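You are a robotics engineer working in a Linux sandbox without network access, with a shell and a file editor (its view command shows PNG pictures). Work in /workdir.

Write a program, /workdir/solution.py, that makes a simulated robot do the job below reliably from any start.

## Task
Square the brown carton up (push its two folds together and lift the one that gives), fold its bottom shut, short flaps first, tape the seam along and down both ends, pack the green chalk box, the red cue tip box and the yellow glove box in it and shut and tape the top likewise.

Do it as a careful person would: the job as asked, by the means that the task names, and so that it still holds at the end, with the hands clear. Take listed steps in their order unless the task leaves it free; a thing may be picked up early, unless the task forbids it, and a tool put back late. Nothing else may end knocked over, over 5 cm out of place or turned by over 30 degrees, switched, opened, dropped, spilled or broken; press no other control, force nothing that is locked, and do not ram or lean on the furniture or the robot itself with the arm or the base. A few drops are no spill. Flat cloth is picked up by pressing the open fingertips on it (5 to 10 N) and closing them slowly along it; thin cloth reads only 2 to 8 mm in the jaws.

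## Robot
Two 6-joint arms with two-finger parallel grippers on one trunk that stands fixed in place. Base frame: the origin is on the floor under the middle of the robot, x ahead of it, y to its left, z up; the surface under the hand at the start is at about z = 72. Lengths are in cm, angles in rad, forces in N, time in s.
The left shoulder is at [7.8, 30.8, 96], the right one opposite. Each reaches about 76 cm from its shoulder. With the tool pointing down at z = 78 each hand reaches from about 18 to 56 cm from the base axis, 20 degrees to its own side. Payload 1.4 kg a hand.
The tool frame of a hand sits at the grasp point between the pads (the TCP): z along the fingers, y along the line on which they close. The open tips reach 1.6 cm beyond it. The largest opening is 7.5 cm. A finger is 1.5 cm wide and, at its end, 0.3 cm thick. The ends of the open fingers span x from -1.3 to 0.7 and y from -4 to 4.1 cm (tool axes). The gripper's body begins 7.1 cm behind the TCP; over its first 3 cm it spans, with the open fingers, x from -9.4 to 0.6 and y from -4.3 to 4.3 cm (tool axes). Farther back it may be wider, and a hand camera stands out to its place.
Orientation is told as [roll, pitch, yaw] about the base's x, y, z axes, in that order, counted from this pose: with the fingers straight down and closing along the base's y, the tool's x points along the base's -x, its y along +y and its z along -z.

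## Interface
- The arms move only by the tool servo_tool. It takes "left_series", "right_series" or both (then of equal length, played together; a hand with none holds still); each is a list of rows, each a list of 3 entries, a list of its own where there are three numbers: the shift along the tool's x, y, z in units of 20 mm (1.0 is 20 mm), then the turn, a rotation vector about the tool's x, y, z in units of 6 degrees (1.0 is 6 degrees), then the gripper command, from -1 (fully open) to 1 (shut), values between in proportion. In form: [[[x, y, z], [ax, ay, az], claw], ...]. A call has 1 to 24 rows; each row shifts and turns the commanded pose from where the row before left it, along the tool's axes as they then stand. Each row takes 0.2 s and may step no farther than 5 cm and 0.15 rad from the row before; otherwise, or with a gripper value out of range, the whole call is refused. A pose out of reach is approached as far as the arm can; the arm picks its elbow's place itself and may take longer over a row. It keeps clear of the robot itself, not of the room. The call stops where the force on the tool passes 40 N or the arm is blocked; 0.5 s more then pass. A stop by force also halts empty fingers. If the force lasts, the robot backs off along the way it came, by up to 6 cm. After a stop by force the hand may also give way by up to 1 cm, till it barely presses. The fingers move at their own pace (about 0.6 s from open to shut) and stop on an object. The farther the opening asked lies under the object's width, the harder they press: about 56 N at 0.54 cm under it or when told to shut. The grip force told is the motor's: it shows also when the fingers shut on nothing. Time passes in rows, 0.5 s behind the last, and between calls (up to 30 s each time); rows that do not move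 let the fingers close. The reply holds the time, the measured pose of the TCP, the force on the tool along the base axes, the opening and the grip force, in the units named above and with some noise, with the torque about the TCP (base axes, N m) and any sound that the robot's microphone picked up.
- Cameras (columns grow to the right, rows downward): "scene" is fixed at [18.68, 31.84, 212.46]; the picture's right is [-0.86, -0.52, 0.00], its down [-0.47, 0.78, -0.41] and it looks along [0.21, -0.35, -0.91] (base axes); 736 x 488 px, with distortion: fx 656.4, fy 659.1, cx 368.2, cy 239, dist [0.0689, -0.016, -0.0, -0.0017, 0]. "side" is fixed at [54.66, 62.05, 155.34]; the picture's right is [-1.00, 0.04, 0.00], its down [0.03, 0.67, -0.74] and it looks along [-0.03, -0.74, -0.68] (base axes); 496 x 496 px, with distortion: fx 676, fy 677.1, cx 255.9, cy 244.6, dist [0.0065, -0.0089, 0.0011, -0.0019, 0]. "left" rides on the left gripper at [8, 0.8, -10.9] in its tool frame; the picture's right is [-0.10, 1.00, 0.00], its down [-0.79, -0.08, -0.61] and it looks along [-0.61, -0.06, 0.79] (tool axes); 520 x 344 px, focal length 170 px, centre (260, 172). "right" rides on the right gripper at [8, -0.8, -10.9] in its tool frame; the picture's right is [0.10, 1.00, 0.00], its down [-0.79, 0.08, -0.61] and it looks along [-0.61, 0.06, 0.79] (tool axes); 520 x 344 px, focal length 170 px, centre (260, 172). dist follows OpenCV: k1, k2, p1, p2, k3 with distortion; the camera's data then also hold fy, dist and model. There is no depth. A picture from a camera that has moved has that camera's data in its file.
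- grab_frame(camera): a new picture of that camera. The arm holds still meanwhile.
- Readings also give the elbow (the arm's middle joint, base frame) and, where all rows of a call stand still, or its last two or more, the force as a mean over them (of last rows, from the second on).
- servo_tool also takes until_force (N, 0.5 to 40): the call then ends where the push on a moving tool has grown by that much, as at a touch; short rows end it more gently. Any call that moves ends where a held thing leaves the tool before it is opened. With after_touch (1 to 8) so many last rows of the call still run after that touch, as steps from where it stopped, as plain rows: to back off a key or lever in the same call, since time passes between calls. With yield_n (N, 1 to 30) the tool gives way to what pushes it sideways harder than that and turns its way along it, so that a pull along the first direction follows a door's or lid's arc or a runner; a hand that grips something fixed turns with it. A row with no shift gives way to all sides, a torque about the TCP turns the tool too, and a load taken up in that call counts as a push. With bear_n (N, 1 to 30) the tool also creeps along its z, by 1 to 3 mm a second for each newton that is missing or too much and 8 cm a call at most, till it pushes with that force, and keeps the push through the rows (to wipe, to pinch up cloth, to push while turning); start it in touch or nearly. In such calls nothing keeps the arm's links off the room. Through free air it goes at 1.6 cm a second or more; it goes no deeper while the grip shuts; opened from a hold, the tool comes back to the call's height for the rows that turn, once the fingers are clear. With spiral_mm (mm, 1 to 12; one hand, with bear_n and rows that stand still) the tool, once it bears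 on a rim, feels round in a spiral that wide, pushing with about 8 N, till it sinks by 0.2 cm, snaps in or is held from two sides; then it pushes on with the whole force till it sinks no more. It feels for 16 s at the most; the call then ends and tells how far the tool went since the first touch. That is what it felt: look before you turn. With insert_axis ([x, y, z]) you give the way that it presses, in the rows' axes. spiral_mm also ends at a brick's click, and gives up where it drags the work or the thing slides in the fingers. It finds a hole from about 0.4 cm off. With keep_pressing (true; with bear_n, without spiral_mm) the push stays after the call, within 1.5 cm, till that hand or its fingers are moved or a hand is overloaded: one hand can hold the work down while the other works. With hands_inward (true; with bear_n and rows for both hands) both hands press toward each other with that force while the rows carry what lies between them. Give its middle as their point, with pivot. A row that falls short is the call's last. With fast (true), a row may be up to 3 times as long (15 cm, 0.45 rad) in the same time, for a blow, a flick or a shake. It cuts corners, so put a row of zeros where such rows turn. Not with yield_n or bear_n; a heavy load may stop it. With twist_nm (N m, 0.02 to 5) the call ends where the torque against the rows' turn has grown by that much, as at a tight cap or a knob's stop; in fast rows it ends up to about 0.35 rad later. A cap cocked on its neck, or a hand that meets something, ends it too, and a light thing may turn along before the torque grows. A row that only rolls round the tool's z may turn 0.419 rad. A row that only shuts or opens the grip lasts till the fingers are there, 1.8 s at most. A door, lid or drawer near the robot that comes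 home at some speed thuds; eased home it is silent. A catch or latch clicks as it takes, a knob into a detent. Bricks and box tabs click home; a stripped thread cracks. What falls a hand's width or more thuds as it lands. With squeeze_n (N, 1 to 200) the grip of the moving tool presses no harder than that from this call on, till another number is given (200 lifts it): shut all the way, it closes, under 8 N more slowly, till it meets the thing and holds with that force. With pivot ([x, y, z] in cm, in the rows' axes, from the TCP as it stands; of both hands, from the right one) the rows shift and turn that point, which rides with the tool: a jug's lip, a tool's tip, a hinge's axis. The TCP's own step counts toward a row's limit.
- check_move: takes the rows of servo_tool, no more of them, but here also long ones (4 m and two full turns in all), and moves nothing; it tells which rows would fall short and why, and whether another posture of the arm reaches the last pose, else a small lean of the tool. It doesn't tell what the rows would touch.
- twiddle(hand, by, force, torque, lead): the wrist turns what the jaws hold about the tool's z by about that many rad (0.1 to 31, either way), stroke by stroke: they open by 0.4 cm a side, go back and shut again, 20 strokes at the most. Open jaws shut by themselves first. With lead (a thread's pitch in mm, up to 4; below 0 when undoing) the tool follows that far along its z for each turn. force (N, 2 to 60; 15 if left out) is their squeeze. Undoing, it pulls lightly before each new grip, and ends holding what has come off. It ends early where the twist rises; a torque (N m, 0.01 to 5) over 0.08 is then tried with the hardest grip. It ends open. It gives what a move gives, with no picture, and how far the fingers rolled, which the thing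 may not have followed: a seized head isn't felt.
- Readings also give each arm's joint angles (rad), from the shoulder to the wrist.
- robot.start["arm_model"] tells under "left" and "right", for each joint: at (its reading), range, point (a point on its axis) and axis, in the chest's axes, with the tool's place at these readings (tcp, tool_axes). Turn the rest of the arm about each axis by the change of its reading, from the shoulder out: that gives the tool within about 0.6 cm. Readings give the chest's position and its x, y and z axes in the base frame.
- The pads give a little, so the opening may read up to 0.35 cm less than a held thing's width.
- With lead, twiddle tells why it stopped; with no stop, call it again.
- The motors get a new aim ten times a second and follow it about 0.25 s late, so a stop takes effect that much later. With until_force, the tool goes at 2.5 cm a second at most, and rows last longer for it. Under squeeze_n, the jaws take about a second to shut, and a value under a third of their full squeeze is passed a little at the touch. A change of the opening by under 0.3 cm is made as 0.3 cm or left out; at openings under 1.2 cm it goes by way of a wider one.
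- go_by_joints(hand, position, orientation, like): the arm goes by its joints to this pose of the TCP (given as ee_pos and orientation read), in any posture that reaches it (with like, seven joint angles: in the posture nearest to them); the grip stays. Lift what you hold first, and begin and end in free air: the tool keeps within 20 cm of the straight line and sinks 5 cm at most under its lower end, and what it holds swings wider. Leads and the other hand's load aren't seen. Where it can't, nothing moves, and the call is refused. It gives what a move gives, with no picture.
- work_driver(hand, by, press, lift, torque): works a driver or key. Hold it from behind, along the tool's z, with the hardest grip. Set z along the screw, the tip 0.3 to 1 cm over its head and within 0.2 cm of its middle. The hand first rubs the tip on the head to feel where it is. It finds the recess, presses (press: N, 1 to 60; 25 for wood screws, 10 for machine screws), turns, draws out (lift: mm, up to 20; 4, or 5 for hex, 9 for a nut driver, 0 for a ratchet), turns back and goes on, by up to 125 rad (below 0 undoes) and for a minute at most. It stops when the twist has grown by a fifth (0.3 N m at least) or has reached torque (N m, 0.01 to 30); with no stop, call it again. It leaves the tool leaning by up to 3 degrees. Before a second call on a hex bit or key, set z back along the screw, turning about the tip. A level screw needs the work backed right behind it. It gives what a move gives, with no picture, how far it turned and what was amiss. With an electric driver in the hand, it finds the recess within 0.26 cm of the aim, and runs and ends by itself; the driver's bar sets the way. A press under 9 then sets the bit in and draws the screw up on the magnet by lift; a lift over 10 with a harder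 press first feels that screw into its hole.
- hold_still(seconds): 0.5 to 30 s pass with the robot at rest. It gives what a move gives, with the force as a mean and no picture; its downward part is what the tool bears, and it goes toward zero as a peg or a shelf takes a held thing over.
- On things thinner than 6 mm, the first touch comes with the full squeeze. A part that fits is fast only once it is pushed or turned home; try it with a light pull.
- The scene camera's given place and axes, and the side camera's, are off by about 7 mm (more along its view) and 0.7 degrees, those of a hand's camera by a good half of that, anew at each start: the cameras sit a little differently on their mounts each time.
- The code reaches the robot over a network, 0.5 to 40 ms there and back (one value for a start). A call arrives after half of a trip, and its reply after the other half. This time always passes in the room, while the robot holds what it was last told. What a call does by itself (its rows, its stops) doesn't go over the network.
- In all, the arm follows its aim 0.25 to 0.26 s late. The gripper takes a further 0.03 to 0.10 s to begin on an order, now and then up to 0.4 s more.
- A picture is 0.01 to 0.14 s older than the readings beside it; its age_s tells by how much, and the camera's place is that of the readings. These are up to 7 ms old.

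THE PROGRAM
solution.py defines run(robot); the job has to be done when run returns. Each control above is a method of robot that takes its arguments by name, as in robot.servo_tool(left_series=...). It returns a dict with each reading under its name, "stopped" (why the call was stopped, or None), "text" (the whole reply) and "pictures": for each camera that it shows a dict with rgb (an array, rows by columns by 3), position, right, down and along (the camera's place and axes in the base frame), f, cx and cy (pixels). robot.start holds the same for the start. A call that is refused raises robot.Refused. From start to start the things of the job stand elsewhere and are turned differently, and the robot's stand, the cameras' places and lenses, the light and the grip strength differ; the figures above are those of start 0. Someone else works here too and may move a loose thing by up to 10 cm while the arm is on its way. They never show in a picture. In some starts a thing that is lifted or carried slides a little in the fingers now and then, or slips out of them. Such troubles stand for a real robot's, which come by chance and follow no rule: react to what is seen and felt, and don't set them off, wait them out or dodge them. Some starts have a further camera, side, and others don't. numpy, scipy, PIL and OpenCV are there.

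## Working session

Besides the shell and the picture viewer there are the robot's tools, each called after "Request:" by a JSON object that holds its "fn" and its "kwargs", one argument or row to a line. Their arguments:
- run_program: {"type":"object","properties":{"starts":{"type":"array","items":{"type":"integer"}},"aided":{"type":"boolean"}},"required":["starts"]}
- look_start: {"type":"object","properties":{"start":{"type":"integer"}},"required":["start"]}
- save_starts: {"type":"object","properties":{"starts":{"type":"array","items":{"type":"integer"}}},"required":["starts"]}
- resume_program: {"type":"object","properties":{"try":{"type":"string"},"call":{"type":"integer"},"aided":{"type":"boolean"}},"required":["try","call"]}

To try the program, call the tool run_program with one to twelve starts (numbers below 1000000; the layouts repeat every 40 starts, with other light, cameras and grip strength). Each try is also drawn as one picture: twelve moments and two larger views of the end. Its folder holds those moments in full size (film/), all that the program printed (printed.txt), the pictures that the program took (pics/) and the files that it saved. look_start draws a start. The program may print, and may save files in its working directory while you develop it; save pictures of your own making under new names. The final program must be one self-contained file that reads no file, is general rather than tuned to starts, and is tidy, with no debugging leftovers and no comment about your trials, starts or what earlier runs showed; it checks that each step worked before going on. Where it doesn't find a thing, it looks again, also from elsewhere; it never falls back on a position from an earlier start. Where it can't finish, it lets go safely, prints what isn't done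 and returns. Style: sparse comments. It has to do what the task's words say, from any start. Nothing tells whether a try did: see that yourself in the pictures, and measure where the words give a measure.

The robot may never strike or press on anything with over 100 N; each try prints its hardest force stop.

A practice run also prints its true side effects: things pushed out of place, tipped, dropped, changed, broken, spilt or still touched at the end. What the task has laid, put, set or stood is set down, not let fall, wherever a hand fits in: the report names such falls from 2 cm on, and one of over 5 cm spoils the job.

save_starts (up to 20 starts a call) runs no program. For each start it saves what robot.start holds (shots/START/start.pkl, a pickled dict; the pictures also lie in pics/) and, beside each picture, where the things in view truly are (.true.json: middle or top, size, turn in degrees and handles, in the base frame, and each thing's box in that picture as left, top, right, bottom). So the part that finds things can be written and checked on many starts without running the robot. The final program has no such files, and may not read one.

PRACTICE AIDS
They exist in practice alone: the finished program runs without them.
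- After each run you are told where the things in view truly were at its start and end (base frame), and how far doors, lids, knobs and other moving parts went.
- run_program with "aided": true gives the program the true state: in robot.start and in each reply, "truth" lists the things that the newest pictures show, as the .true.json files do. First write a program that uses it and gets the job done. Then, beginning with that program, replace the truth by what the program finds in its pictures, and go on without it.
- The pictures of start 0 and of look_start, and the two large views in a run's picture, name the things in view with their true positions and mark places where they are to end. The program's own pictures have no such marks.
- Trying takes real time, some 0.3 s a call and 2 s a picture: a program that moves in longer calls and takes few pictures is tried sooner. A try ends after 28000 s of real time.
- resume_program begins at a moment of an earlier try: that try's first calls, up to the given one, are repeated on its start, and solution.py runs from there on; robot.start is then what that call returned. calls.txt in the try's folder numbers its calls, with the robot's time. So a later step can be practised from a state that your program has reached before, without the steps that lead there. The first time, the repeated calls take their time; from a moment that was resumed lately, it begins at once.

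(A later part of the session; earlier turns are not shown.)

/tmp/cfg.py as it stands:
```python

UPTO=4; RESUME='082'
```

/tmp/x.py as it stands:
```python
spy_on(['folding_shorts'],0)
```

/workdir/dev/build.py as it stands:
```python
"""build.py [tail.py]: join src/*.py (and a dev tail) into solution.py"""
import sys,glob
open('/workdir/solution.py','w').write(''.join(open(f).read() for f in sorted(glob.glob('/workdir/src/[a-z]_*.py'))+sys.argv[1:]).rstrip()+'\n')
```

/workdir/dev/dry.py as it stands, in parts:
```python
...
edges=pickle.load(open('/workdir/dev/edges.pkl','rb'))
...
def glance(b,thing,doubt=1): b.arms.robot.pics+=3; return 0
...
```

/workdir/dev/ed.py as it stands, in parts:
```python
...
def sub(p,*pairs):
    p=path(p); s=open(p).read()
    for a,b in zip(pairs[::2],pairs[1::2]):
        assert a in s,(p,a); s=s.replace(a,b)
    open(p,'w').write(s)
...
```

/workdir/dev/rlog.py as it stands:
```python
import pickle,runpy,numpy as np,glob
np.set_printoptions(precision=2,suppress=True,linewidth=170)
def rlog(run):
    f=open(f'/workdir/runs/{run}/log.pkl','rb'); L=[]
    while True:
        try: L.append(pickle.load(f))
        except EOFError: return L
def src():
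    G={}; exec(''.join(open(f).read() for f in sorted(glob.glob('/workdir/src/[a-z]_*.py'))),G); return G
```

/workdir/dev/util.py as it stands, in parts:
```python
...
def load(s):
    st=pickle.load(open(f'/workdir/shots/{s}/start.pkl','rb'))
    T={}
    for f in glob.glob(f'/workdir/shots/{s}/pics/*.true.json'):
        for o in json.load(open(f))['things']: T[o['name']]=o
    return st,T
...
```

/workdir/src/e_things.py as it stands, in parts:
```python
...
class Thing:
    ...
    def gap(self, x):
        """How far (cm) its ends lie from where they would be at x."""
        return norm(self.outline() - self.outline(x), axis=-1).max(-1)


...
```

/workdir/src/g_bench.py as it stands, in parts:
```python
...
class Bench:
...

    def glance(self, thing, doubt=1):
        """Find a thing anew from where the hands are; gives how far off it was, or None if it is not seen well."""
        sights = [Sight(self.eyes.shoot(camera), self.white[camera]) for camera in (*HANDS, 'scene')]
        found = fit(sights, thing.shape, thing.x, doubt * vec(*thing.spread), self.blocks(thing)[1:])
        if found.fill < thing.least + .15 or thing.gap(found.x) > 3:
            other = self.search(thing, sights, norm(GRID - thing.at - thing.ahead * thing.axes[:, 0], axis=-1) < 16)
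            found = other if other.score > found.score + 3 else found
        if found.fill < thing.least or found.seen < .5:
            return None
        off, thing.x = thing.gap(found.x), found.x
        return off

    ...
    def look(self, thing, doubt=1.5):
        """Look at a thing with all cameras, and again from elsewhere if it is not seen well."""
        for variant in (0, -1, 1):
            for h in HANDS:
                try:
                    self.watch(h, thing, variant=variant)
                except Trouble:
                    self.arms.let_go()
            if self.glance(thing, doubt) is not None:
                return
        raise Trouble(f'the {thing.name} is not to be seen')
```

```bash
cd /workdir && cat src/b_arm.py
```

```text
# ---------------------------------------------------------------- motion

Way = namedtuple('Way', 'p R opening force at', defaults=(None,) * 5)
Load = namedtuple('Load', 'weight centre balls')
EMPTY = Load(0, 0 * Z, NOTHING)
MOST_LEAD = .49


class Arms:
    """Moves the hands in true coordinates, allowing for joint offsets, friction, loads and pushes."""

    def __init__(self, robot):
        self.robot, self.read, self.heard = robot, dict(robot.start), []
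        self.load = {h: EMPTY for h in HANDS}
        self.opening = {h: self.read[h + '_opening'] for h in HANDS}
        self.sent, self.aim, self.drag, self.wrench, self.unsure = {}, {}, {}, {}, {}
        for h in HANDS:
            self.reset(h)

    def angles(self, h):
        return np.delete(self.read[h + '_joint angles'], 2) + OFFSET[h]

    def reset(self, h):
        self.sent[h], self.aim[h] = self.angles(h) - OFFSET[h], self.angles(h)
        self.drag[h], self.wrench[h], self.unsure[h] = np.zeros(6), np.zeros(6), True

    def correct(self, h, offset, shift):
        self.aim[h] = self.aim[h] + offset
        OFFSET[h], SHIFT[h] = OFFSET[h] + offset, SHIFT[h] + shift

    def pose(self, h):
        return chain(h, self.angles(h))[:2]

    def goal(self, h):
        return chain(h, self.aim[h])[:2]

    def hull(self, h):
        return hull(chain(h, self.angles(h)), self.load[h].balls)

    def width(self, h):
        return self.read[h + '_opening']

    def give(self, h, direction):
        """How far (cm) a newton bends the arm in a direction."""
        c = chain(h, self.aim[h])
        return (chain(h, self.aim[h] + spring(h, c, direction)).P - c.P) @ direction

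    def carrying(self, *hands):
        return any(self.load[h].weight for h in hands)

    def note(self, reply):
        self.read.update({k: v for k, v in reply.items() if k != 'pictures'})
        self.heard += [sound.strip() for sound in str(reply.get('heard') or '').split(',') if sound]

    def wait(self, seconds):
        self.note(self.robot.hold_still(seconds=seconds))

    def lead(self, h, Q, opening, wrenches):
        """The joint commands under which the arm comes to the true angles Q and exerts the wrenches."""
        c, load, drags = chain(h, Q), self.load[h], []
        for step in np.diff(np.vstack([self.aim[h], Q]), axis=0):
            drags.append(np.clip((drags[-1] if drags else self.drag[h]) + step / (.3 * DEG), -1, 1))
        weight = load.weight * Z
        free = Q + (FRICTION_LOADED if load.weight > 2 else FRICTION) * drags
        free += spring(h, c, weight + 0 * c.P, np.cross(c.R @ load.centre / 100, weight))
        push = spring(h, c, wrenches[:, :3], wrenches[:, 3:])
        push /= np.maximum(norm(push, axis=1, keepdims=True) / MOST_LEAD, 1)
        tries = limited(h, free + np.linspace(1, 0, 11)[:, None, None] * push, .01)
        allowed = guard(h, tries, opening) > 0
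        allowed[-1] = True
        return tries[allowed.argmax(0), np.arange(len(Q))] - OFFSET[h], drags[-1]

    def play(self, tracks, leeway=3, **options):
        """Run tracks of (true joint angles, opening, wrench), one a hand; rows may fall a little short."""
        tracks = {h: [np.array(column) for column in zip(*track)] for h, track in tracks.items()}
        led, needs = {}, []
        for h, (Q, openings, wrenches) in tracks.items():
            commands, self.drag[h] = self.lead(h, Q, openings.max(), wrenches)
            led[h] = np.vstack([self.sent[h], commands])
            c = chain(h, led[h])
            needs += [norm(np.diff(c.P, axis=0), axis=1) / 4.5,
                      norm(rotvec(np.swapaxes(c.R[:-1], 1, 2) @ c.R[1:]), axis=1) / .135]
        parts = np.maximum(np.ceil(np.max(needs, 0)), 1).astype(int)
        steps = [(i, (k + 1) / n) for i, n in enumerate(parts) for k in range(n)]
        for first in range(0, len(steps), 24):
            batch, rows, sent = steps[first:first + 24], {}, {}
            for h, (_, openings, _) in tracks.items():
                sent[h] = np.array([self.sent[h]] + [led[h][i] * (1 - u) + led[h][i + 1] * u for i, u in batch])
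                c = chain(h, sent[h])
                back = np.swapaxes(c.R[:-1], 1, 2)
                shifts = (back @ np.diff(c.P, axis=0)[..., None])[..., 0] / 2
                turns = rotvec(back @ c.R[1:]) / (6 * DEG)
                rows[h + '_series'] = [[s.tolist(), t.tolist(), float(np.clip(1 - openings[i] / 3.75, -1, 1))]
                                       for s, t, (i, _) in zip(shifts, turns, batch)]
            try:
                reply = self.robot.servo_tool(**rows, **options)
            except self.robot.Refused as refusal:
                raise Trouble(str(refusal))
            self.note(reply)
            why = reply['stopped'] or next((f'{key}: {reply[key]}' for key in reply if 'out of reach' in key), '')
            row = re.search(r'row (\d+)', why)
            done = min(int(row[1]), len(batch)) if row else len(batch)
            end = batch[done - 1][0]
            for h, (Q, openings, wrenches) in tracks.items():
                self.sent[h], self.aim[h] = sent[h][done], Q[end]
                self.opening[h], self.wrench[h] = openings[end], wrenches[end]
                if reply['stopped'] and f'({OTHER[h]} hand)' not in why:
                    self.reset(h)
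                elif why:
                    self.sent[h], self.unsure[h] = sent[h][done - 1:done + 1].mean(0), True
            short = re.search(r'short by ([\d.]+) cm', why)
            lacking = float(short[1]) + .2 if short else 1 if 'left the tool' in why and not self.carrying(*tracks) else np.inf
            if lacking < min(leeway, 1.5):
                rest = {h: list(zip(*track))[min(end + bool(short), len(track[0]) - 1):] for h, track in tracks.items()}
                return self.play(rest, leeway - lacking, **options) if end + bool(short) < len(parts) else None
            if why:
                raise Trouble(why)

    def move(self, step=2.5, swing=.09, rows=1, squeeze=None, **hands):
        """Lead hands in straight lines through ways; what a way leaves out stays as it is."""
        hands = {h: [ways] if isinstance(ways, Way) else ways for h, ways in hands.items()}
        now = {h: (*self.goal(h), self.opening[h], self.wrench[h]) for h in hands}
        tracks = {h: [] for h in hands}
        for i in range(max(map(len, hands.values()))):
            then, count = {}, rows
            for h, ways in hands.items():
                way = ways[i] if i < len(ways) else Way()
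                p, R, opening = (old if new is None else new for old, new in zip(now[h], way[:3]))
                wrench = now[h][3]
                if way.force is not None:
                    wrench = np.r_[way.force, np.cross(0 * Z if way.at is None else way.at - p, way.force) / 100]
                then[h] = p, R, opening, wrench
                count = max(count, norm(p - now[h][0]) / step, norm(rotvec(now[h][1].T @ R)) / swing,
                            norm((wrench - now[h][3])[:3]) / 1.5, norm((wrench - now[h][3])[3:]) / .3)
            count = int(np.ceil(count - 1e-6))
            u = np.arange(1, count + 1)[:, None] / count
            for h in hands:
                (p0, R0, _, w0), (p1, R1, opening, w1) = now[h], then[h]
                Q = joints(h, p0 + (p1 - p0) * u, R0 @ Rotation.from_rotvec(rotvec(R0.T @ R1) * u).as_matrix())[0]
                if norm(chain(h, Q[-1]).P - p1) > 3 or slack(h, Q).min() < -.15:
                    raise Trouble(f'the {h} hand cannot reach')
                tracks[h] += [(limited(h, q), opening, w0 + (w1 - w0) * k) for q, k in zip(Q, u)]
            now = then
        self.play(tracks, **({} if squeeze is None else {'squeeze_n': squeeze}))

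    def grip(self, h, opening, squeeze=200):
        self.move(rows=4 if opening else 7, squeeze=squeeze, **{h: Way(opening=opening)})

    def withdraw(self, h):
        """Draw a hand back or up, whichever there is room for."""
        p, R = self.goal(h)
        shifts = np.array([2 * Z - 5 * R[:, 2], -5 * R[:, 2], 5 * Z, 4 * Z + 3 * X, 4 * Z - 3 * X, 3 * Z, Z - 2 * R[:, 2]])
        Q, margin = joints(h, p + shifts, np.broadcast_to(R, (len(shifts), 3, 3)))
        spare = np.min([10 * margin, guard(h, Q, self.width(h)), apart(hull(chain(h, Q)), self.hull(OTHER[h]))], 0)
        if spare.max() > 0:
            self.move(step=1.5, **{h: Way(p + shifts[(spare > 0).argmax()], force=0 * Z)})

    def let_go(self):
        """Ease off, open hands that carry nothing, and draw back."""
        with suppress(Trouble):
            self.move(rows=4, **{h: Way(*self.pose(h), force=0 * Z) for h in HANDS})
        for h in HANDS:
            if not self.carrying(h) and self.width(h) < 7:
                with suppress(Trouble):
                    self.grip(h, min(self.width(h) + 3.5, 7.5))
            with suppress(Trouble):
                self.withdraw(h)

    def settle(self, h):
        """After a stop the pose that the robot holds as its command is not known; name it anew."""
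        self.reset(h)
        c = chain(h, self.sent[h])
        try:
            self.note(self.robot.go_by_joints(
                hand=h, position=(c.P - SHIFT[h]).tolist(), like=np.insert(self.sent[h], 2, 0).tolist(),
                orientation=Rotation.from_matrix(c.R * [-1, 1, -1]).as_euler('xyz').tolist()))
            self.unsure[h] = False
        except self.robot.Refused:
            pass

    def glide(self, **routes):
        """Follow routes of joint angles through free air; hands given together arrive together."""
        fine, count = {}, 1
        for h, route in routes.items():
            if self.unsure[h]:
                self.settle(h)
            points = np.vstack([self.aim[h]] + list(route))
            Q = np.vstack([np.linspace(a, b, 20) for a, b in zip(points, points[1:])])
            c = chain(h, Q)
            pace = np.max([norm(np.diff(c.P, axis=0), axis=1) / 3.6, abs(np.diff(Q, axis=0)).max(1) / .11,
                           norm(rotvec(np.swapaxes(c.R[:-1], 1, 2) @ c.R[1:]), axis=1) / .11], 0)
            fine[h] = Q, np.r_[0, np.cumsum(pace + 1e-9)] * (1.25 if self.load[h].weight else 1)
            count = max(count, int(np.ceil(fine[h][1][-1])))
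        u = np.r_[np.arange(1, count) / count, 1 - .35 / count, 1]
        self.play({h: [(q, self.opening[h], np.zeros(6)) for q in np.transpose([np.interp(u * t[-1], t, j) for j in Q.T])]
                   for h, (Q, t) in fine.items()})

    def route(self, h, goal, blocks, other, opening, seed):
        """Joint angles that lead to the goal, and by how much they lack the room that is wanted."""
        rng, start, held, weights = np.random.default_rng(seed), self.aim[h], self.load[h].balls, vec(1.5, 1.5, 1.2, .8, .8, .4)
        blocks = list(blocks) + [TOP]

        def clear(Q):
            c = chain(h, Q)
            body = np.concatenate([skin(c, opening, held), links(c)], -2)
            return np.stack([room(body, blocks), np.minimum(guard(h, Q, opening), room(body, [PLATE])) + 1,
                             apart(hull(c, held), other) - .5], -1)

        ends = clear(np.array([start, goal])) - .3

        def lack(Q):
            eased = [e + 5 * norm((Q - q) * weights, axis=-1)[..., None] for e, q in zip(ends, (start, goal))]
            return np.maximum(np.minimum(3, np.minimum(*eased)) - clear(Q), 0).max(-1)

        nodes = []
        for q, far in ((start, goal), (goal, start)):
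            c, size = chain(h, q), rng.uniform(.2, 1, (120, 1))
            shifts = size * (5 * rng.normal(size=(120, 3)) + 7 * Z - rng.uniform(0, 12, (120, 1)) * c.R[:, 2])
            near = joints(h, c.P + shifts, np.broadcast_to(c.R, (120, 3, 3)))[0]
            nodes.append(near + (far - q) * rng.uniform(0, .6, (120, 6)) * (rng.random((120, 1)) < .5))
        between = start + (goal - start) * rng.random((160, 6)) + rng.normal(size=(160, 6)) * [.25, .2, .3, .3, .25, .2]
        nodes = limited(h, np.vstack(nodes + [between - rng.random((160, 1)) * [0, .5, .2, 0, 0, 0]]), .08)
        nodes = np.vstack([start, goal, nodes[np.argsort(lack(nodes) + .01 * rng.random(len(nodes)))[:130]]])
        length = norm((nodes[:, None] - nodes) * weights, axis=-1)
        cost, known, best = length + .1, {}, (np.inf, None, None)
        for _ in range(120):
            before, path = dijkstra(cost, indices=1, return_predecessors=True)[1], [0]
            while path[-1] != 1:
                path.append(before[path[-1]])
            edges = list(zip(path, path[1:]))
            fresh = [e for e in edges if e not in known]
            for i, j in fresh:
                known[i, j] = known[j, i] = lack(np.linspace(nodes[i], nodes[j], int(length[i, j] * 16) + 3)).max()
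                cost[i, j] = cost[j, i] = length[i, j] + .1 + 4 * known[i, j]
            total = sum(cost[e] for e in edges)
            if total < best[0]:
                best = total, nodes[path[1:]], max(known[e] for e in edges)
            if not fresh:
                break
        return best[1:]

    def travel(self, h, goal, blocks, opening=None):
        """Go through free air to a way, or to joint angles."""
        if isinstance(goal, Way):
            opening, (goal, margin) = goal.opening, joints(h, goal.p, goal.R)
            if margin < -.03:
                raise Trouble(f'the {h} hand cannot reach')
        opening = self.opening[h] if opening is None else opening
        why = 'no free way'
        for seed in range(3):
            route, lack = self.route(h, limited(h, goal), blocks, self.hull(OTHER[h]),
                                     max(opening, self.width(h)), seed)
            if lack < 1.6 + .4 * seed:
                self.opening[h] = opening
                try:
                    return self.glide(**{h: route})
                except Trouble as trouble:
                    why = str(trouble)
                    if 'out of reach' not in why:
                        raise
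        raise Trouble(f'{h} hand: {why}')
```

```bash
cd /workdir && cat dev/ed.py && cat dev/dry.py && cat /tmp/g.py && cat dev/mk.sh dev/tail.py
```

```text
def path(p): return '/workdir/'+p if '.' in p else '/workdir/src/'+p+'.py'
def sub(p,*pairs):
    p=path(p); s=open(p).read()
    for a,b in zip(pairs[::2],pairs[1::2]):
        assert a in s,(p,a); s=s.replace(a,b)
    open(p,'w').write(s)
def between(p,a,b,new):
    p=path(p); s=open(p).read(); i=s.index(a); j=s.index(b,i) if b else len(s); open(p,'w').write(s[:i]+new+s[j:])
"""dry.py starts...: the job on a kinematic robot; perception returns what the steps expect"""
import sys,time,traceback,os; sys.path.insert(0,'/workdir/dev')
os.environ['OMP_NUM_THREADS']=os.environ['OPENBLAS_NUM_THREADS']='1'
from rlog import src
import util,numpy as np,pickle
G=src(); globals().update(G)
class Fake:
    class Refused(Exception): pass
    def __init__(s,n):
        st,s.T=util.load(n); s.start=st; s.t=0; s.calls=0; s.warn={}; s.tag=''
        s.q={h:np.delete(st[h+'_joint angles'],2) for h in HANDS}; s.c={h:chain(h,s.q[h])[:2] for h in HANDS}; s.o={h:7.5 for h in HANDS}
    def read(s):
        r=dict(t=round(s.t,1),stopped=None,text='')
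        for h in HANDS:
            a=s.job.arms; r.update({h+'_joint angles':np.insert(s.q[h],2,0),h+'_opening':s.o[h]})
        return r
    def servo_tool(s,left_series=None,right_series=None,**k):
        S={h:v for h,v in (('left',left_series),('right',right_series)) if v}; s.calls+=1
        for i in range(len(next(iter(S.values())))):
            for h,v in S.items():
                d,a,c=map(np.array,v[i]); p,R=s.c[h]
                assert norm(d)*2<5 and norm(a)*6*DEG<.15,('row too long',h,i,d,a)
                s.c[h]=(p+R@d*2,R@Rotation.from_rotvec(a*6*DEG).as_matrix()); s.o[h]=float((1-c)*3.75); s.q[h],m=joints(h,*s.c[h])
                if s.o[h]==0 and k.get('squeeze_n') in (15,200): s.o[h]=5 if k['squeeze_n']==15 else 2
                for n,x in (('limit',10*m+.1),('guard',guard(h,s.q[h],s.o[h])+.5)):
                    if x<0: key=s.tag+' '+h[0]+n; s.warn[key]=min(s.warn.get(key,0),round(float(x),1))
            x=apart(*[hull(chain(h,s.q[h])) for h in HANDS]); s.t+=.2
            if x<.3: key=s.tag+' arms'; s.warn[key]=min(s.warn.get(key,9),round(float(x),1))
        s.t+=.5; return s.read()
    def hold_still(s,seconds): s.t+=seconds; return s.read()
G['print']=lambda *a:Fake.now.log.append('!'+str(a[-1])[:14].replace(' ','_'))
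Arms.angles=lambda s,h: s.aim[h] if h in s.aim else np.delete(s.read[h+'_joint angles'],2)
Arms.reset=lambda s,h,f=Arms.reset:(f(s,h),s.unsure.update({h:False}))
edges=pickle.load(open('/workdir/dev/edges.pkl','rb'))
def survey(b):
    r=b.arms.robot; T=r.T; c,e,t=util.flat(T); b.carton.x=vec(*c[:2],bearing(e),2); g=T['red tape gun']
    b.gun.x=vec(*(vec(*g['centre'])+spin(2,g['yaw']*DEG)@[3.75,.85,0])[:2],g['yaw'])
    for box in b.boxes: o=[v for k,v in T.items() if k.startswith(box.paint) and k.endswith('box')][0]; box.x=vec(*o['centre'][:2],o['yaw'])
    for h in HANDS: b.arms.glide(**{h:[TOUR[h][-1]]})
    b.corner,away=edges[r.n]; L=T.get('carton leaflet'); tent=[]
    if L:
        w=heading(L['yaw']+90); al=np.cross(Z,w); mid=vec(*L['centre'][:2],TABLE)-9.64*w; slope=13.25*Z+4.82*w; back=4*unit(np.cross(slope,al)); back*=np.sign(back@w)
        tent=[block(mid+slope+back,22*al,slope,back),block(mid+15*w+13.25*Z,22*al,5*w,13.25*Z)]
    b.furnish(away,tent); b.loose=[b.carton,b.gun,*b.boxes]; b.fence()
Bench.survey=survey
def glance(b,thing,doubt=1): b.arms.robot.pics+=3; return 0
Bench.glance=glance
def perform(job,thing,planner,f=Job.perform):
    def p():
        plan=planner(); r=job.arms.robot; name=plan.act.__qualname__.split('.')[0]; r.tag=name
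        r.log.append('%s%s:%.1f'%(name[:5] if 'fold' not in name[:4] else name[8:13],thing.name[0] if isinstance(thing,Box) else '',plan.room)); return plan
    return f(job,thing,p)
Job.perform=perform
def one(n,upto=99):
    r=Fake.now=Fake(n); r.n=n; r.log=[]; r.pics=0; job=r.job=Job(r); t=time.time(); ok='ok'
    for i,(name,step) in enumerate(job.steps()[:upto]):
        r.tag=name
        try: step()
        except Trouble as e: ok='FAIL %s: %s'%(name,e); break
        except Exception: ok='CRASH '+name+traceback.format_exc()[-600:]; break
    print(n,ok,'t%.0f pics%d cpu%.0f'%(r.t,r.pics,time.time()-t),' '.join(r.log)[-330:],r.warn or '',flush=True); return job
if __name__=='__main__':
    for n in sys.argv[1:]: one(int(n),int(os.environ.get('UPTO',99)))
import sys; A=sys.argv[1:]; sys.argv=sys.argv[:1]
from dry import *
np.set_printoptions(precision=1,suppress=True,linewidth=200)
for n in map(int,A):
    r=Fake.now=Fake(n); r.n=n; r.log=[]; r.pics=0; job=r.job=Job(r); b=job.bench; t=time.time()
    try:
        job.begin(); job.replace_carton(Standing([*job.work,0,92,92,50,50])); g=b.gun; x0=g.x.copy()
        job.move_gun(job.gun_place,lambda:taking(g,b.blocks(g)).room>.4); x1=g.x.copy(); r.log.append('|'); job.put_gun_back(); ok='ok'
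    except Trouble as e: ok='FAIL '+str(e); x1=g.x
    print(n,ok,x0,x1,g.x-x0,' '.join(r.log),r.warn or '','cpu%.0f'%(time.time()-t),flush=True)
#!/bin/bash
# mk.sh [UPTO] [RESUME run] : build solution.py with the dev tail
cd /workdir; echo -e "\nUPTO=${1:-99}; RESUME='${2:-}'" > /tmp/cfg.py; python3 dev/build.py dev/tail.py /tmp/cfg.py "${@:3}"; python3 -m py_compile solution.py


# ================================================================ dev tail: trace, truth comparison, checkpoints
import pickle,time,os,glob,traceback
np.set_printoptions(precision=1,suppress=True,linewidth=200)
GL=globals()
def fm(x): return '['+' '.join('%.1f'%v for v in np.ravel(x))+']'
class Logged:
    def __init__(s,r):
        s.r=r; s.start=r.start; s.Refused=r.Refused; s.n=0; s.t=r.start.get('t',0); s.f=open('log.pkl','wb'); s.tr=open('trace.txt','w'); s.T={}; s.see(r.start); s.shots=[]
    def say(s,*a): print('%4d %5.0f'%(s.n,s.t),*a,file=s.tr,flush=True)
    def see(s,r):
        t=r.get('truth') or []
        for o in (t['things'] if isinstance(t,dict) else t): s.T[o['name']]=dict(o,call=s.n)
    def dump(s,*a): pickle.dump(a,s.f); s.f.flush()
    def __getattr__(s,name):
        def call(**k):
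            r=getattr(s.r,name)(**k); s.n+=1; s.see(r); s.t=r.get('t',s.t)
            s.dump(s.n,name,k,{a:b for a,b in r.items() if a not in('pictures','truth','text')})
            odd=[(key,v) for key,v in r.items() if 'out of reach' in key or key in('stopped','heard') and v]
            if odd: s.say('     !',str(odd)[:260])
            return r
        return call
def true_x(thing,T):
    if isinstance(thing,Box):
        o=[v for k,v in T.items() if k.startswith(thing.paint) and k.endswith('box') and k.split()[1] in('chalk','cue','glove')][0]
        return vec(*o['centre'][:2],thing.x[2]+wrap(o['yaw']-thing.x[2],180)),'z%.1f tilt%d'%(o['centre'][2]-72,o['tilt']),o['call']
    if isinstance(thing,Gun):
        g=T['red tape gun']; return vec(*(vec(*g['centre'])+spin(2,g['yaw']*DEG)@[3.75,.85,0])[:2],g['yaw']),'z%.1f tilt%d'%(g['centre'][2]-72,g['tilt']),g['call']
    f,b=T['brown carton'],T['brown carton back wall']; now=180-b['now']
    if isinstance(thing,Lying): return vec(*f['centre'][:2],f['yaw'],now),'tilt%d'%f['tilt'],min(f['call'],b['call'])
    m=(vec(*f['centre'])+b['centre'])/2; phi=thing.x[2]+wrap(f['yaw']-thing.x[2],180); w=vec(*f['centre'])-b['centre']; w*=np.sign(w@heading(phi-90)); a=[np.nan]*4
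    for k,o in T.items():
        if k.endswith(('top' if thing.upright else 'bottom')+' flap'):
            d=vec(*o['pivot'])-m
            a[(0 if d@heading(phi)>0 else 1) if k.split()[2] in('left','right') else (2 if d@heading(phi-90)>0 else 3)]=o['now']
    return vec(*m[:2],phi,wrap(bearing(w)-phi+90),*a),'z%.1f tilt%d'%(m[2]-72,f['tilt']),min(f['call'],b['call'])
def versus(L,thing):
    try: x,more,call=true_x(thing,L.T); return 'err %s %s%s'%(fm(thing.x-x),more,' (old %d)'%call if call<L.n-3 else '')
    except Exception as e: return ''
class Saver(pickle.Pickler):
    def persistent_id(s,o):
        if isinstance(o,type) and GL.get(o.__name__) is o and o.__module__==Job.__module__: return o.__name__
        if isinstance(o,Logged): return 'robot'
class Loader(pickle.Unpickler):
    def persistent_load(s,k): return s.robot if k=='robot' else GL[k]
def instrument(L,job):
    def wrapm(cls,name,f): old=getattr(cls,name); setattr(cls,name,lambda *a,**k:f(old,*a,**k))
    def shoot(old,e,cam):
        v=old(e,cam); v.n=L.n; L.dump(L.n,'view',dict(v.__dict__,rgb=cv2.imencode('.png',v.rgb)[1]),None); return v
    wrapm(Eyes,'shoot',shoot)
    def play(old,a,*x,**k):
        try: return old(a,*x,**k)
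        finally: L.dump(L.n,'state',{h:(a.aim[h],a.sent[h],a.drag[h],a.wrench[h],a.angles(h),a.load[h].weight) for h in x[0]},None)
    wrapm(Arms,'play',play)
    fits=[]; oldfit=GL['fit']
    def newfit(*a,**k): r=oldfit(*a,**k); fits.append(r); return r
    GL['fit']=newfit
    def glance(old,b,thing,*a,**k):
        fits.clear(); before=thing.x.copy(); t=time.process_time(); r=old(b,thing,*a,**k)
        L.say('  see',thing.name,'None' if r is None else 'off%.1f'%r,fm(thing.x),versus(L,thing),*('f%.2f/%.1f'%(f.fill,f.seen) for f in (fits if len(fits)<3 else [fits[0],fits[-1]])),'cpu%.1f'%(time.process_time()-t))
        L.dump(L.n,'glance',dict(cls=type(thing).__name__,d=dict(thing.__dict__),before=before,args=a,blocks=b.blocks(thing),white=b.white,T=L.T,OFFSET=dict(OFFSET),SHIFT=dict(SHIFT)),r); return r
    wrapm(Bench,'glance',glance)
    def find(old,b,thing,*a):
        fits.clear(); r=old(b,thing,*a); L.say('  find',thing.name,fm(thing.x),versus(L,thing),'f%.2f/%.1f'%fits[-1][1:3] if fits else ''); return r
    wrapm(Bench,'find',find)
    def perform(old,j,thing,planner):
        def p():
            t=time.process_time(); plan=planner(); name=plan.act.__qualname__.split('.')[0]; L.say(' plan',name,*plan.ready,'room%.1f cpu%.1f'%(plan.room,time.process_time()-t))
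            def act(arms): L.say(' ACT',name); r=plan.act(arms); L.say(' done',name); return r
            act.__qualname__=name; return plan._replace(act=act)
        return old(j,thing,p)
    wrapm(Job,'perform',perform)
    def until(old,j,done,act,*a,**k):
        def act2():
            L.mark()
            try: return act()
            except Trouble as e: L.say(' TROUBLE',e,'@',' < '.join('%s:%d'%(f.name,f.lineno) for f in traceback.extract_tb(e.__traceback__)[::-1] if f.name not in('<lambda>','act2'))[:150]); raise
        return old(j,done,act2,*a,**k)
    wrapm(Job,'until',until)
    def mark():
        with open('ck%04d.pkl'%L.n,'wb') as f: Saver(f).dump(dict(job=job,step=L.step,n=L.n,t=L.t,T=L.T,OFFSET=dict(OFFSET),SHIFT=dict(SHIFT)))
    L.mark=mark
def run(robot):
    L=Logged(robot); L.step=0
    if robot.start.get('t',0)>1:
        def same(f):
            u=Loader(open(f,'rb')); u.robot=L; d=u.load(); return d if abs(d['t']-robot.start['t'])<.3 else None
        d=next(filter(None,map(same,sorted(glob.glob('/workdir/runs/%s_start%s/ck*.pkl'%(RESUME,os.getcwd().split('start')[-1]))))))
        job=d['job']; L.step=d['step']; L.n=d['n']; L.T={**d['T'],**L.T}; OFFSET.update(d['OFFSET']); SHIFT.update(d['SHIFT'])
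    else: job=Job(L)
    instrument(L,job); steps=job.steps(); GL['L']=L
    for i,(name,step) in list(enumerate(steps))[L.step:UPTO]:
        L.step=i; L.say('STEP',i,name); L.mark()
        try: step()
        except Trouble as e:
            L.say('STOPPED',e); print('STOPPED',name,':',str(e)[:150],'t%.0f'%L.t); job.arms.let_go(); return
        except Exception:
            L.say('CRASH',traceback.format_exc()); print('CRASH',name,traceback.format_exc()[-300:]); return
        if i==0: L.say('  corner',fm(job.bench.corner),fm([bearing(job.bench.inward[0])]),'offsets',*(fm(OFFSET[h]/DEG) for h in HANDS),'fixed',len(job.bench.fixed))
    L.step+=1; L.mark(); L.say('END'); print('END t%.0f'%L.t)
```

```bash
cd /workdir && dev/py - <<'E'
from ed import *
sub('g_bench','''    def glance(self, thing, doubt=1):
        """Find a thing anew from where the hands are; gives how far off it was, or None if it is not seen well."""''','''    def glance(self, thing, doubt=1, around=False):
        """Find a thing anew from where the hands are; gives how far off it was, or None if it is not seen well."""''',
'''        if found.fill < thing.least + .15 or thing.gap(found.x) > 3:
            other''','''        if found.fill < thing.least + .15 or thing.gap(found.x) > 3:
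            if not around:
                return None
            other''',
'self.glance(thing, doubt) is not None','self.glance(thing, doubt, True) is not None')
sub('dev/dry.py','def glance(b,thing,doubt=1):','def glance(b,thing,*a):')
E
dev/py - <<'E'
import pickle,numpy as np
e=pickle.load(open('/workdir/dev/edges.pkl','rb'))
np.set_printoptions(precision=2,suppress=True)
for n in (20,21,22,38,39): print(n,e[n])
import util
for n in (21,22,38):
    st,T=util.load(n); print(n,{k:(np.round(v['centre'][:2],0).tolist()) for k,v in T.items() if 'flap' not in k and 'wall' not in k})
E
```

```text
20 (array([46.97, 30.25, 72.  ]), array([ 0.71, -0.71,  0.  ]))
21 (array([43.94, 42.18, 72.  ]), array([ 0.71, -0.7 ,  0.  ]))
22 (array([46.02, 23.45, 72.  ]), array([ 0.71, -0.7 ,  0.  ]))
38 (array([91.84, 12.58, 72.  ]), array([-0.57, -0.82, -0.  ]))
39 (array([53.82, 38.81, 72.  ]), array([ 0.71, -0.7 ,  0.  ]))Traceback (most recent call last):
  File "<stdin>", line 7, in <module>
KeyError: 'centre'
```

```bash
cd /workdir && dev/mk.sh 5 082 && ls runs/082_start10/ck* runs/082_start11/ck* runs/082_start13/ck* | tr '\n' ' ' | sed 's/runs\///g'
```

```text
082_start10/ck0000.pkl 082_start10/ck0052.pkl 082_start10/ck0073.pkl 082_start10/ck0089.pkl 082_start10/ck0107.pkl 082_start10/ck0122.pkl 082_start10/ck0149.pkl 082_start10/ck0182.pkl 082_start10/ck0215.pkl 082_start10/ck0246.pkl 082_start10/ck0279.pkl 082_start10/ck0295.pkl 082_start10/ck0326.pkl 082_start11/ck0000.pkl 082_start11/ck0052.pkl 082_start11/ck0075.pkl 082_start11/ck0093.pkl 082_start11/ck0109.pkl 082_start11/ck0125.pkl 082_start11/ck0152.pkl 082_start11/ck0195.pkl 082_start11/ck0227.pkl 082_start11/ck0250.pkl 082_start11/ck0267.pkl 082_start11/ck0299.pkl 082_start11/ck0315.pkl 082_start11/ck0320.pkl 082_start11/ck0332.pkl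 082_start11/ck0340.pkl 082_start11/ck0348.pkl 082_start11/ck0356.pkl 082_start13/ck0000.pkl 082_start13/ck0052.pkl 082_start13/ck0066.pkl 082_start13/ck0087.pkl 082_start13/ck0103.pkl 082_start13/ck0121.pkl 082_start13/ck0137.pkl 082_start13/ck0163.pkl 082_start13/ck0195.pkl 082_start13/ck0218.pkl 082_start13/ck0235.pkl 082_start13/ck0251.pkl 082_start13/ck0267.pkl 082_start13/ck0277.pkl 082_start13/ck0285.pkl 082_start13/ck0293.pkl 082_start13/ck0301.pkl 082_start13/ck0309.pkl 
```

Request:
{"fn": "resume_program", "kwargs": {
  "try": "082_start10",
  "call": 122,
  "aided": true
}}

```text
start 10: the program ran to its end; ended at 620 s after 249 calls; force stops 0; side effects: none; picture: runs/087_start10/film.png
truly, at the start (base frame, cm): brown carton middle [50.4, -13.1, 72.2], turned -128.0 degrees; green chalk box middle [60.7, 7.2, 73.4], turned 60.0 degrees; brown carton inside top [46.8, -10.4, 79.8], turned -128.0 degrees; red cue tip box middle [54.9, 15.9, 73.5], turned -138.0 degrees; yellow glove box middle [68.1, -2.9, 73.7], turned 166.0 degrees; brown carton back bottom flap middle [34.1, -19.4, 73.1], turned to 0.0 degrees (shut 90.0, open 0.0); brown carton back wall middle [41.1, -24.9, 73.1], turned to 178.0 degrees (shut 90.0, open 0.0); brown carton right bottom flap middle [32.2, -22.4, 72.4], turned to -0.0 degrees (shut 90.0, open 0.0); brown carton back top flap middle [48.1, -30.4, 73.1], turned to 0.0 degrees (shut 90.0, open 0.0); brown carton front bottom flap middle [43.4, -7.6, 72.2], turned to 0.0 degrees (shut 90.0, open 0.0); brown carton left bottom flap middle [45.8, -5.1, 72.8], turned to 0.0 degrees (shut 90.0, open 0.0); brown carton left wall middle [52.5, -10.4, 72.8], turned to 2.0 degrees (shut 90.0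, open 0.0); red tape gun middle [28.0, -43.5, 74.9], turned -37.0 degrees; brown carton front top flap middle [57.3, -18.6, 72.2], turned to 0.0 degrees (shut 90.0, open 0.0); brown carton left top flap middle [59.2, -15.6, 72.8], turned to 0.0 degrees (shut 90.0, open 0.0); carton leaflet middle [75.8, -37.8, 85.3], turned -136.0 degrees
truly, at the end (base frame, cm): brown carton middle [55.2, -1.9, 84.6], turned 137.0 degrees; green chalk box middle [60.7, 7.2, 73.4], turned 60.0 degrees; brown carton inside top [50.0, -7.5, 89.1], turned 137.0 degrees; red cue tip box middle [54.9, 15.9, 73.5], turned -138.0 degrees; yellow glove box middle [68.2, -2.7, 73.7], turned 165.0 degrees; brown carton back bottom flap middle [44.4, -12.6, 93.5], turned to 1.4 degrees (shut 90.0, open 0.0); brown carton back wall middle [44.3, -12.7, 84.6], turned to 92.6 degrees (shut 90.0, open 0.0); brown carton left bottom flap middle [55.3, -12.2, 89.3], turned to 91.0 degrees (shut 90.0, open 0.0); brown carton left wall middle [57.9, -14.9, 84.6], turned to 87.4 degrees (shut 90.0, open 0.0); brown carton right bottom flap middle [44.3, -2.4, 89.4], turned to 89.3 degrees (shut 90.0, open 0.0); brown carton right wall middle [41.6, 0.4, 84.6], turned to 87.4 degrees (shut 90.0, open 0.0); brown carton front bottom flap middle [54.8, -2.4, 93.5], turned to 10.3 degrees (shut 90.0, open 0.0); brown carton back top flap middle [44.3, -12.6, 75.8], turned to 0.9 degrees (shut 90.0, open 0.0); brown carton left top flap middle [57.9, -14.9, 76.2], turned to -0.0 degrees (shut 90.0, open 0.0); brown carton right top flap middle [41.6, 0.4, 76.2], turned to -0.0 degrees (shut 90.0, open 0.0); red tape gun middle [28.0, -43.5, 74.9], turned -37.0 degrees
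truly, parts that move: brown carton back bottom flap turns from 90 (shut) to 0 (open) degrees: 0 at the start, -1.2 to 1.5 on the way, 1.4 at the end; brown carton back wall turns from 90 (shut) to 0 (open) degrees: 178 at the start, 45.6 to 178 on the way, 92.6 at the end; brown carton right bottom flap turns from 90 (shut) to 0 (open) degrees: -0 at the start, -0.9 to 151.2 on the way, 89.3 at the end; brown carton back top flap turns from 90 (shut) to 0 (open) degrees: 0 at the start, -0.4 to 8.2 on the way, 0.9 at the end; brown carton front bottom flap turns from 90 (shut) to 0 (open) degrees: 0 at the start, -1.3 to 25 on the way, 10.3 at the end; brown carton left bottom flap turns from 90 (shut) to 0 (open) degrees: 0 at the start, 0 to 151.7 on the way, 91 at the end; brown carton left wall turns from 90 (shut) to 0 (open) degrees: 2 at the start, 2 to 134.4 on the way, 87.4 at the end; brown carton front top flap turns from 90 (shut) to 0 (open) degrees: 0 at the start, -2.2 to 2 on the way, -1.3 at the end
STOPPED folding its bottom shut : it does not get there t615
```

```bash
cd /workdir && cat dev/tr.sh; cut -c1-220 runs/087_start10/trace.txt | head -90
```

```text
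#!/bin/bash
# tr.sh RUN [from call] [pattern to drop]: condensed trace
cd /workdir; for d in runs/$1*; do echo "== $d"; awk -v n=${2:-53} '$1+0>=n' $d/trace.txt | grep -v "  find\| done \| ACT ${3:-\|  see}" | sed 's/ cpu[0-9.]*//; s/hand out of reach, approached as far as the arm can/OOR/; s/; the commanded pose is now the measured one//; s/ @ .*//; s/the arm would meet//; s/  */ /g' | cut -c1-150; done
 122   249 STEP 3 folding its bottom shut
 122   249  plan shifting right room2.6 cpu0.2
 126   254   see carton off0.6 [49.5 -8.4 134.3 -5.7 -0.0 0.1 2.7 -1.9] err [0.1 0.3 -0.7 -0.7 0.4 0.1 2.7 -1.8] z12.6 tilt90 f0.81/1.6 cpu0.4
 126   254  plan shifting right room2.3 cpu0.2
 127   255  ACT shifting
 133   268  done shifting
 138   273   see carton off1.5 [49.5 -8.5 135.9 -5.0 0.0 0.1 2.7 -1.9] err [0.0 0.0 0.9 -1.3 0.4 0.1 2.7 -1.8] z12.6 tilt90 f0.94/1.9 cpu0.4
 138   273  plan folding_shorts left right room1.5 cpu0.1
 145   288   see carton off0.1 [49.5 -8.5 135.5 -3.4 0.0 0.1 2.7 -1.9] err [-0.0 0.0 0.5 0.3 0.4 0.1 2.7 -1.8] z12.6 tilt90 f0.93/1.6 cpu0.5
 145   288  ACT folding_shorts
 169   322      ! [('stopped', 'stopped in row 5 (left hand): the held thing left the tool; the commanded pose is now the measured one')]
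 173   333  done folding_shorts
 180   340   see carton off1.0 [49.3 -8.5 139.0 -1.9 92.0 92.0 2.7 -1.9] err [-0.1 0.2 0.0 -0.3 2.4 0.8 1.2 -2.3] z12.6 tilt90 f0.89/2.5 cpu0.4
 180   340  plan folding_long left right room2.8 cpu0.2
 187   355   see carton off0.9 [49.5 -8.1 137.1 -0.6 92.0 92.0 2.7 -1.9] err [0.1 0.5 -1.9 1.0 2.4 0.8 1.2 -2.3] z12.6 tilt90 f0.86/0.7 cpu0.5
 187   355  plan folding_long left right room2.7 cpu0.2
 189   360  ACT folding_long
 202   380  done folding_long
 207   385   see carton off1.5 [48.9 -8.0 140.8 -2.2 92.0 92.0 0.6 -2.0] err [-0.1 0.3 -0.2 0.7 2.6 0.9 -0.8 -3.5] z12.6 tilt90 f0.97/2.1 cpu0.4
 207   385  plan folding_long left right room2.8 cpu0.2
 212   392   see carton off0.4 [49.0 -7.9 140.0 -2.8 92.0 92.0 0.6 -2.0] err [0.1 0.4 -1.0 0.1 2.6 0.9 -0.8 -3.5] z12.6 tilt90 f0.86/0.7 cpu0.5
 212   392  ACT folding_long
 226   415  done folding_long
 231   420   see carton off0.8 [49.6 -8.1 139.2 -2.2 92.0 92.0 9.7 -2.0] err [-0.1 0.3 0.2 0.7 2.6 0.9 -0.3 -3.2] z12.6 tilt90 f0.97/2.0 cpu0.4
 231   420  plan folding_long left right room2.8 cpu0.2
 236   426   see carton off0.2 [49.7 -8.1 138.9 -2.7 92.0 92.0 10.4 -2.0] err [0.0 0.3 -0.1 0.2 2.6 0.9 0.4 -3.2] z12.6 tilt90 f0.86/0.7 cpu0.5
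 236   426  ACT folding_long
 251   448  done folding_long
 256   454   see carton off0.6 [50.1 -7.9 138.5 -2.6 92.0 92.0 9.6 -2.0] err [-0.1 0.3 0.5 -0.1 2.6 1.0 -0.4 -3.4] z12.6 tilt90 f0.97/2.0 cpu0.4
 256   454  plan shifting right room3.0 cpu0.1
 261   464   see carton off0.4 [50.1 -7.7 137.9 -1.9 92.0 92.0 8.9 -2.0] err [-0.1 0.5 -0.1 0.6 2.6 1.0 -1.1 -3.4] z12.6 tilt90 f0.89/1.9 cpu0.4
 261   464  ACT shifting
 267   475  done shifting
 272   479   see carton off0.5 [49.0 -7.7 134.6 -2.4 92.0 92.0 8.3 -2.0] err [-0.1 0.2 -0.4 0.2 2.7 1.0 -1.6 -1.5] z12.6 tilt90 f0.96/2.4 cpu0.4
 272   479  plan folding_long left right room2.7 cpu0.2
 278   490   see carton off0.1 [48.9 -7.7 134.8 -3.2 92.0 92.0 6.7 -2.0] err [-0.2 0.2 -0.2 -0.6 2.7 1.0 -3.2 -1.5] z12.6 tilt90 f0.87/0.6 cpu0.5
 278   490  ACT folding_long
 292   512  done folding_long
 297   518   see carton off0.7 [49.0 -7.3 136.0 -2.4 92.0 92.0 9.6 -2.0] err [-0.0 0.4 0.0 0.1 2.7 1.0 -0.4 -3.4] z12.6 tilt90 f0.97/1.9 cpu0.4
 297   518  plan folding_long left right room2.8 cpu0.2
 302   523   see carton off0.1 [48.9 -7.4 136.1 -3.2 92.0 92.0 7.2 -2.0] err [-0.1 0.3 0.1 -0.7 2.7 1.0 -2.8 -3.4] z12.6 tilt90 f0.86/0.7 cpu0.5
 302   523  ACT folding_long
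 317   546  done folding_long
 322   551   see carton off0.5 [49.0 -7.3 137.6 -2.6 92.0 92.0 9.9 -2.0] err [-0.1 0.3 0.6 -0.1 2.7 1.0 -0.2 -3.4] z12.6 tilt90 f0.97/2.0 cpu0.4
 322   551  plan folding_long left right room2.8 cpu0.2
 327   557   see carton off0.2 [49.0 -7.3 137.2 -3.0 92.0 92.0 7.6 -2.0] err [-0.1 0.3 0.2 -0.5 2.7 1.0 -2.5 -3.4] z12.6 tilt90 f0.86/0.7 cpu0.5
 327   557  ACT folding_long
 340   578  done folding_long
 345   583   see carton off0.5 [49.3 -7.1 137.7 -2.5 92.0 92.0 9.7 -2.0] err [-0.1 0.3 -0.3 0.5 2.7 1.0 -0.6 -3.4] z12.6 tilt90 f0.97/2.0 cpu0.4
 345   583  plan folding_long left right room2.8 cpu0.2
 350   589   see carton off0.0 [49.3 -7.1 137.7 -3.2 92.0 92.0 7.6 -2.0] err [-0.1 0.3 -0.3 -0.2 2.7 1.0 -2.7 -3.4] z12.6 tilt90 f0.86/0.7 cpu0.6
 350   589  ACT folding_long
 363   609  done folding_long
 368   615   see carton off0.6 [49.8 -6.9 137.5 -2.5 92.0 92.0 10.6 -2.0] err [0.0 0.4 0.5 -0.2 2.7 1.0 0.3 -3.4] z12.6 tilt90 f0.97/2.0 cpu0.4
 368   615 STOPPED it does not get there
```

```bash
cd /workdir && ls runs/087_start10/ | tr '\n' ' '; cat dev/spy.py dev/sp.sh; sed -n 189,203p runs/087_start10/calls.txt | cut -c1-200
```

```text
calls.txt ck0122.pkl ck0180.pkl ck0207.pkl ck0231.pkl ck0256.pkl ck0297.pkl ck0322.pkl ck0345.pkl film film.png log.pkl pics printed.txt solution.py trace.txt 
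# dev: picture and truth after each way of a move inside the acts
def spy_on(names,split=True,cams=('side',)):
    old=Arms.move; oldperf=Job.perform; state={'on':None}
    def perform(j,thing,planner):
        def p():
            plan=planner(); name=plan.act.__qualname__.split('.')[0]
            if name not in names: return plan
            def act(arms):
                state['on']=thing
                try: return plan.act(arms)
                finally: state['on']=None
            act.__qualname__=name
            return plan._replace(act=act)
        return oldperf(j,thing,p)
    Job.perform=perform
    def snap(a,hands):
        L=GL['L']; th=state['on']
        for cam in cams:
            r=L.grab_frame(camera=cam); cv2.imwrite('spy%04d_%s.jpg'%(L.n,cam),r['pictures'][cam]['rgb'][...,::-1])
        try: x,more,_=true_x(th,L.T)
        except Exception as e: x,more=th.x,'?'
        s=''
        for h in HANDS:
            p,R=a.pose(h); g,G=a.goal(h); s+=' %s%s lag%s F%s w%.1f'%(h[0],fm((p+R@TIP-th.at)@th.axes),fm((p-g)@th.axes),np.int32(np.round(vec(*a.read[h+'_force'])@th.axes)),a.width(h))
        L.say('  spy',fm(np.r_[(x[:2]-th.x[:2])@th.axes[:2,:2],x[2]-th.x[2]]),np.int32(np.nan_to_num(x[3:],nan=-99)),more,s)
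    def move(a,step=2.5,swing=.09,rows=1,squeeze=None,**hands):
        if state['on'] is None: return old(a,step,swing,rows,squeeze,**hands)
        hands={h:[w] if isinstance(w,Way) else w for h,w in hands.items()}; n=max(map(len,hands.values()))
        for i in range(0,n,split or n):
            try: old(a,step,swing,rows,squeeze,**{h:w[i:i+(split or n)] or [Way()] for h,w in hands.items()})
            finally: snap(a,hands)
    Arms.move=move
#!/bin/bash
# sp.sh RUN [from] [to]: spy trace
cd /workdir; awk -v a=${2:-0} -v b=${3:-99999} '$1+0>=a && $1+0<=b' runs/$1/trace.txt | grep -v " done " | sed 's/  */ /g; s/ z12.[567] tilt90//; s/\[ /[/g; s/ cpu[0-9.]*//; s/ spy//; s/-0\.0/0/g; s/\b0\././g; s/; the commanded pose is now the measured one//' | cut -c1-200
189 359.5 s servo_tool
190 360.6 s servo_tool
191 361.8 s servo_tool
192 362.9 s servo_tool
193 363.8 s servo_tool
194 364.5 s servo_tool
195 365.3 s servo_tool
196 366.4 s servo_tool
197 367.5 s servo_tool
198 368.8 s servo_tool
199 369.9 s servo_tool
200 376.5 s hold_still
201 379.2 s servo_tool
202 380.1 s servo_tool
203 383.1 s servo_tool
```

```bash
cd /workdir && echo "spy_on(['folding_long'],0)
_u=Job.until
def _until(j,done,act,thing,tries=3): return _u(j,done,act,thing,1)
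Job.until=_until" > /tmp/x.py && dev/mk.sh 4 087 dev/spy.py /tmp/x.py
```

```text
(no output)
```

Request:
{"fn": "resume_program", "kwargs": {
  "try": "087_start10",
  "call": 180,
  "aided": true
}}

```text
start 10: the program ran to its end; ended at 388 s after 40 calls; force stops 0; side effects: none; picture: runs/088_start10/film.png
truly, at the start (base frame, cm): brown carton middle [50.4, -13.1, 72.2], turned -128.0 degrees; green chalk box middle [60.7, 7.2, 73.4], turned 60.0 degrees; brown carton inside top [46.8, -10.4, 79.8], turned -128.0 degrees; red cue tip box middle [54.9, 15.9, 73.5], turned -138.0 degrees; yellow glove box middle [68.1, -2.9, 73.7], turned 166.0 degrees; brown carton back bottom flap middle [34.1, -19.4, 73.1], turned to 0.0 degrees (shut 90.0, open 0.0); brown carton back wall middle [41.1, -24.9, 73.1], turned to 178.0 degrees (shut 90.0, open 0.0); brown carton right bottom flap middle [32.2, -22.4, 72.4], turned to -0.0 degrees (shut 90.0, open 0.0); brown carton back top flap middle [48.1, -30.4, 73.1], turned to 0.0 degrees (shut 90.0, open 0.0); brown carton front bottom flap middle [43.4, -7.6, 72.2], turned to 0.0 degrees (shut 90.0, open 0.0); brown carton left bottom flap middle [45.8, -5.1, 72.8], turned to 0.0 degrees (shut 90.0, open 0.0); brown carton left wall middle [52.5, -10.4, 72.8], turned to 2.0 degrees (shut 90.0, open 0.0); red tape gun middle [28.0, -43.5, 74.9], turned -37.0 degrees; brown carton front top flap middle [57.3, -18.6, 72.2], turned to 0.0 degrees (shut 90.0, open 0.0); brown carton left top flap middle [59.2, -15.6, 72.8], turned to 0.0 degrees (shut 90.0, open 0.0); carton leaflet middle [75.8, -37.8, 85.3], turned -136.0 degrees
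truly, at the end (base frame, cm): brown carton middle [54.2, -2.7, 84.6], turned 140.0 degrees; green chalk box middle [60.7, 7.2, 73.4], turned 60.0 degrees; brown carton inside top [49.3, -8.6, 89.1], turned 140.0 degrees; red cue tip box middle [54.9, 15.9, 73.5], turned -138.0 degrees; yellow glove box middle [68.2, -2.7, 73.7], turned 165.0 degrees; brown carton back bottom flap middle [43.9, -14.0, 93.5], turned to 1.5 degrees (shut 90.0, open 0.0); brown carton front bottom flap middle [54.1, -2.8, 93.5], turned to 1.4 degrees (shut 90.0, open 0.0); brown carton right bottom flap middle [43.3, -3.8, 89.4], turned to 89.5 degrees (shut 90.0, open 0.0); brown carton right wall middle [40.4, -1.2, 84.6], turned to 87.4 degrees (shut 90.0, open 0.0); brown carton back wall middle [43.8, -14.1, 84.6], turned to 92.6 degrees (shut 90.0, open 0.0); brown carton left bottom flap middle [54.7, -13.0, 89.2], turned to 91.1 degrees (shut 90.0, open 0.0); brown carton left wall middle [57.6, -15.6, 84.6], turned to 87.4 degrees (shut 90.0, open 0.0); brown carton right top flap middle [40.5, -1.2, 76.2], turned to -0.0 degrees (shut 90.0, open 0.0); brown carton front top flap middle [54.2, -2.7, 75.8], turned to 0.4 degrees (shut 90.0, open 0.0); brown carton back top flap middle [43.8, -14.1, 75.8], turned to -0.1 degrees (shut 90.0, open 0.0); red tape gun middle [28.0, -43.5, 74.9], turned -37.0 degrees
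truly, parts that move: brown carton back bottom flap turns from 90 (shut) to 0 (open) degrees: 0 at the start, -1.2 to 1.5 on the way, 1.5 at the end; brown carton back wall turns from 90 (shut) to 0 (open) degrees: 178 at the start, 91.2 to 178 on the way, 92.6 at the end; brown carton right bottom flap turns from 90 (shut) to 0 (open) degrees: -0 at the start, -0.4 to 151.2 on the way, 89.5 at the end; brown carton back top flap turns from 90 (shut) to 0 (open) degrees: 0 at the start, -0.3 to 6.9 on the way, -0.1 at the end; brown carton front bottom flap turns from 90 (shut) to 0 (open) degrees: 0 at the start, -1.3 to 4.5 on the way, 1.4 at the end; brown carton left bottom flap turns from 90 (shut) to 0 (open) degrees: 0 at the start, 0 to 151.7 on the way, 91.1 at the end; brown carton left wall turns from 90 (shut) to 0 (open) degrees: 2 at the start, 2 to 88.8 on the way, 87.4 at the end; brown carton front top flap turns from 90 (shut) to 0 (open) degrees: 0 at the start, 0 to 1.6 on the way, 0.4 at the end
STOPPED folding its bottom shut : it does not get there t384
```

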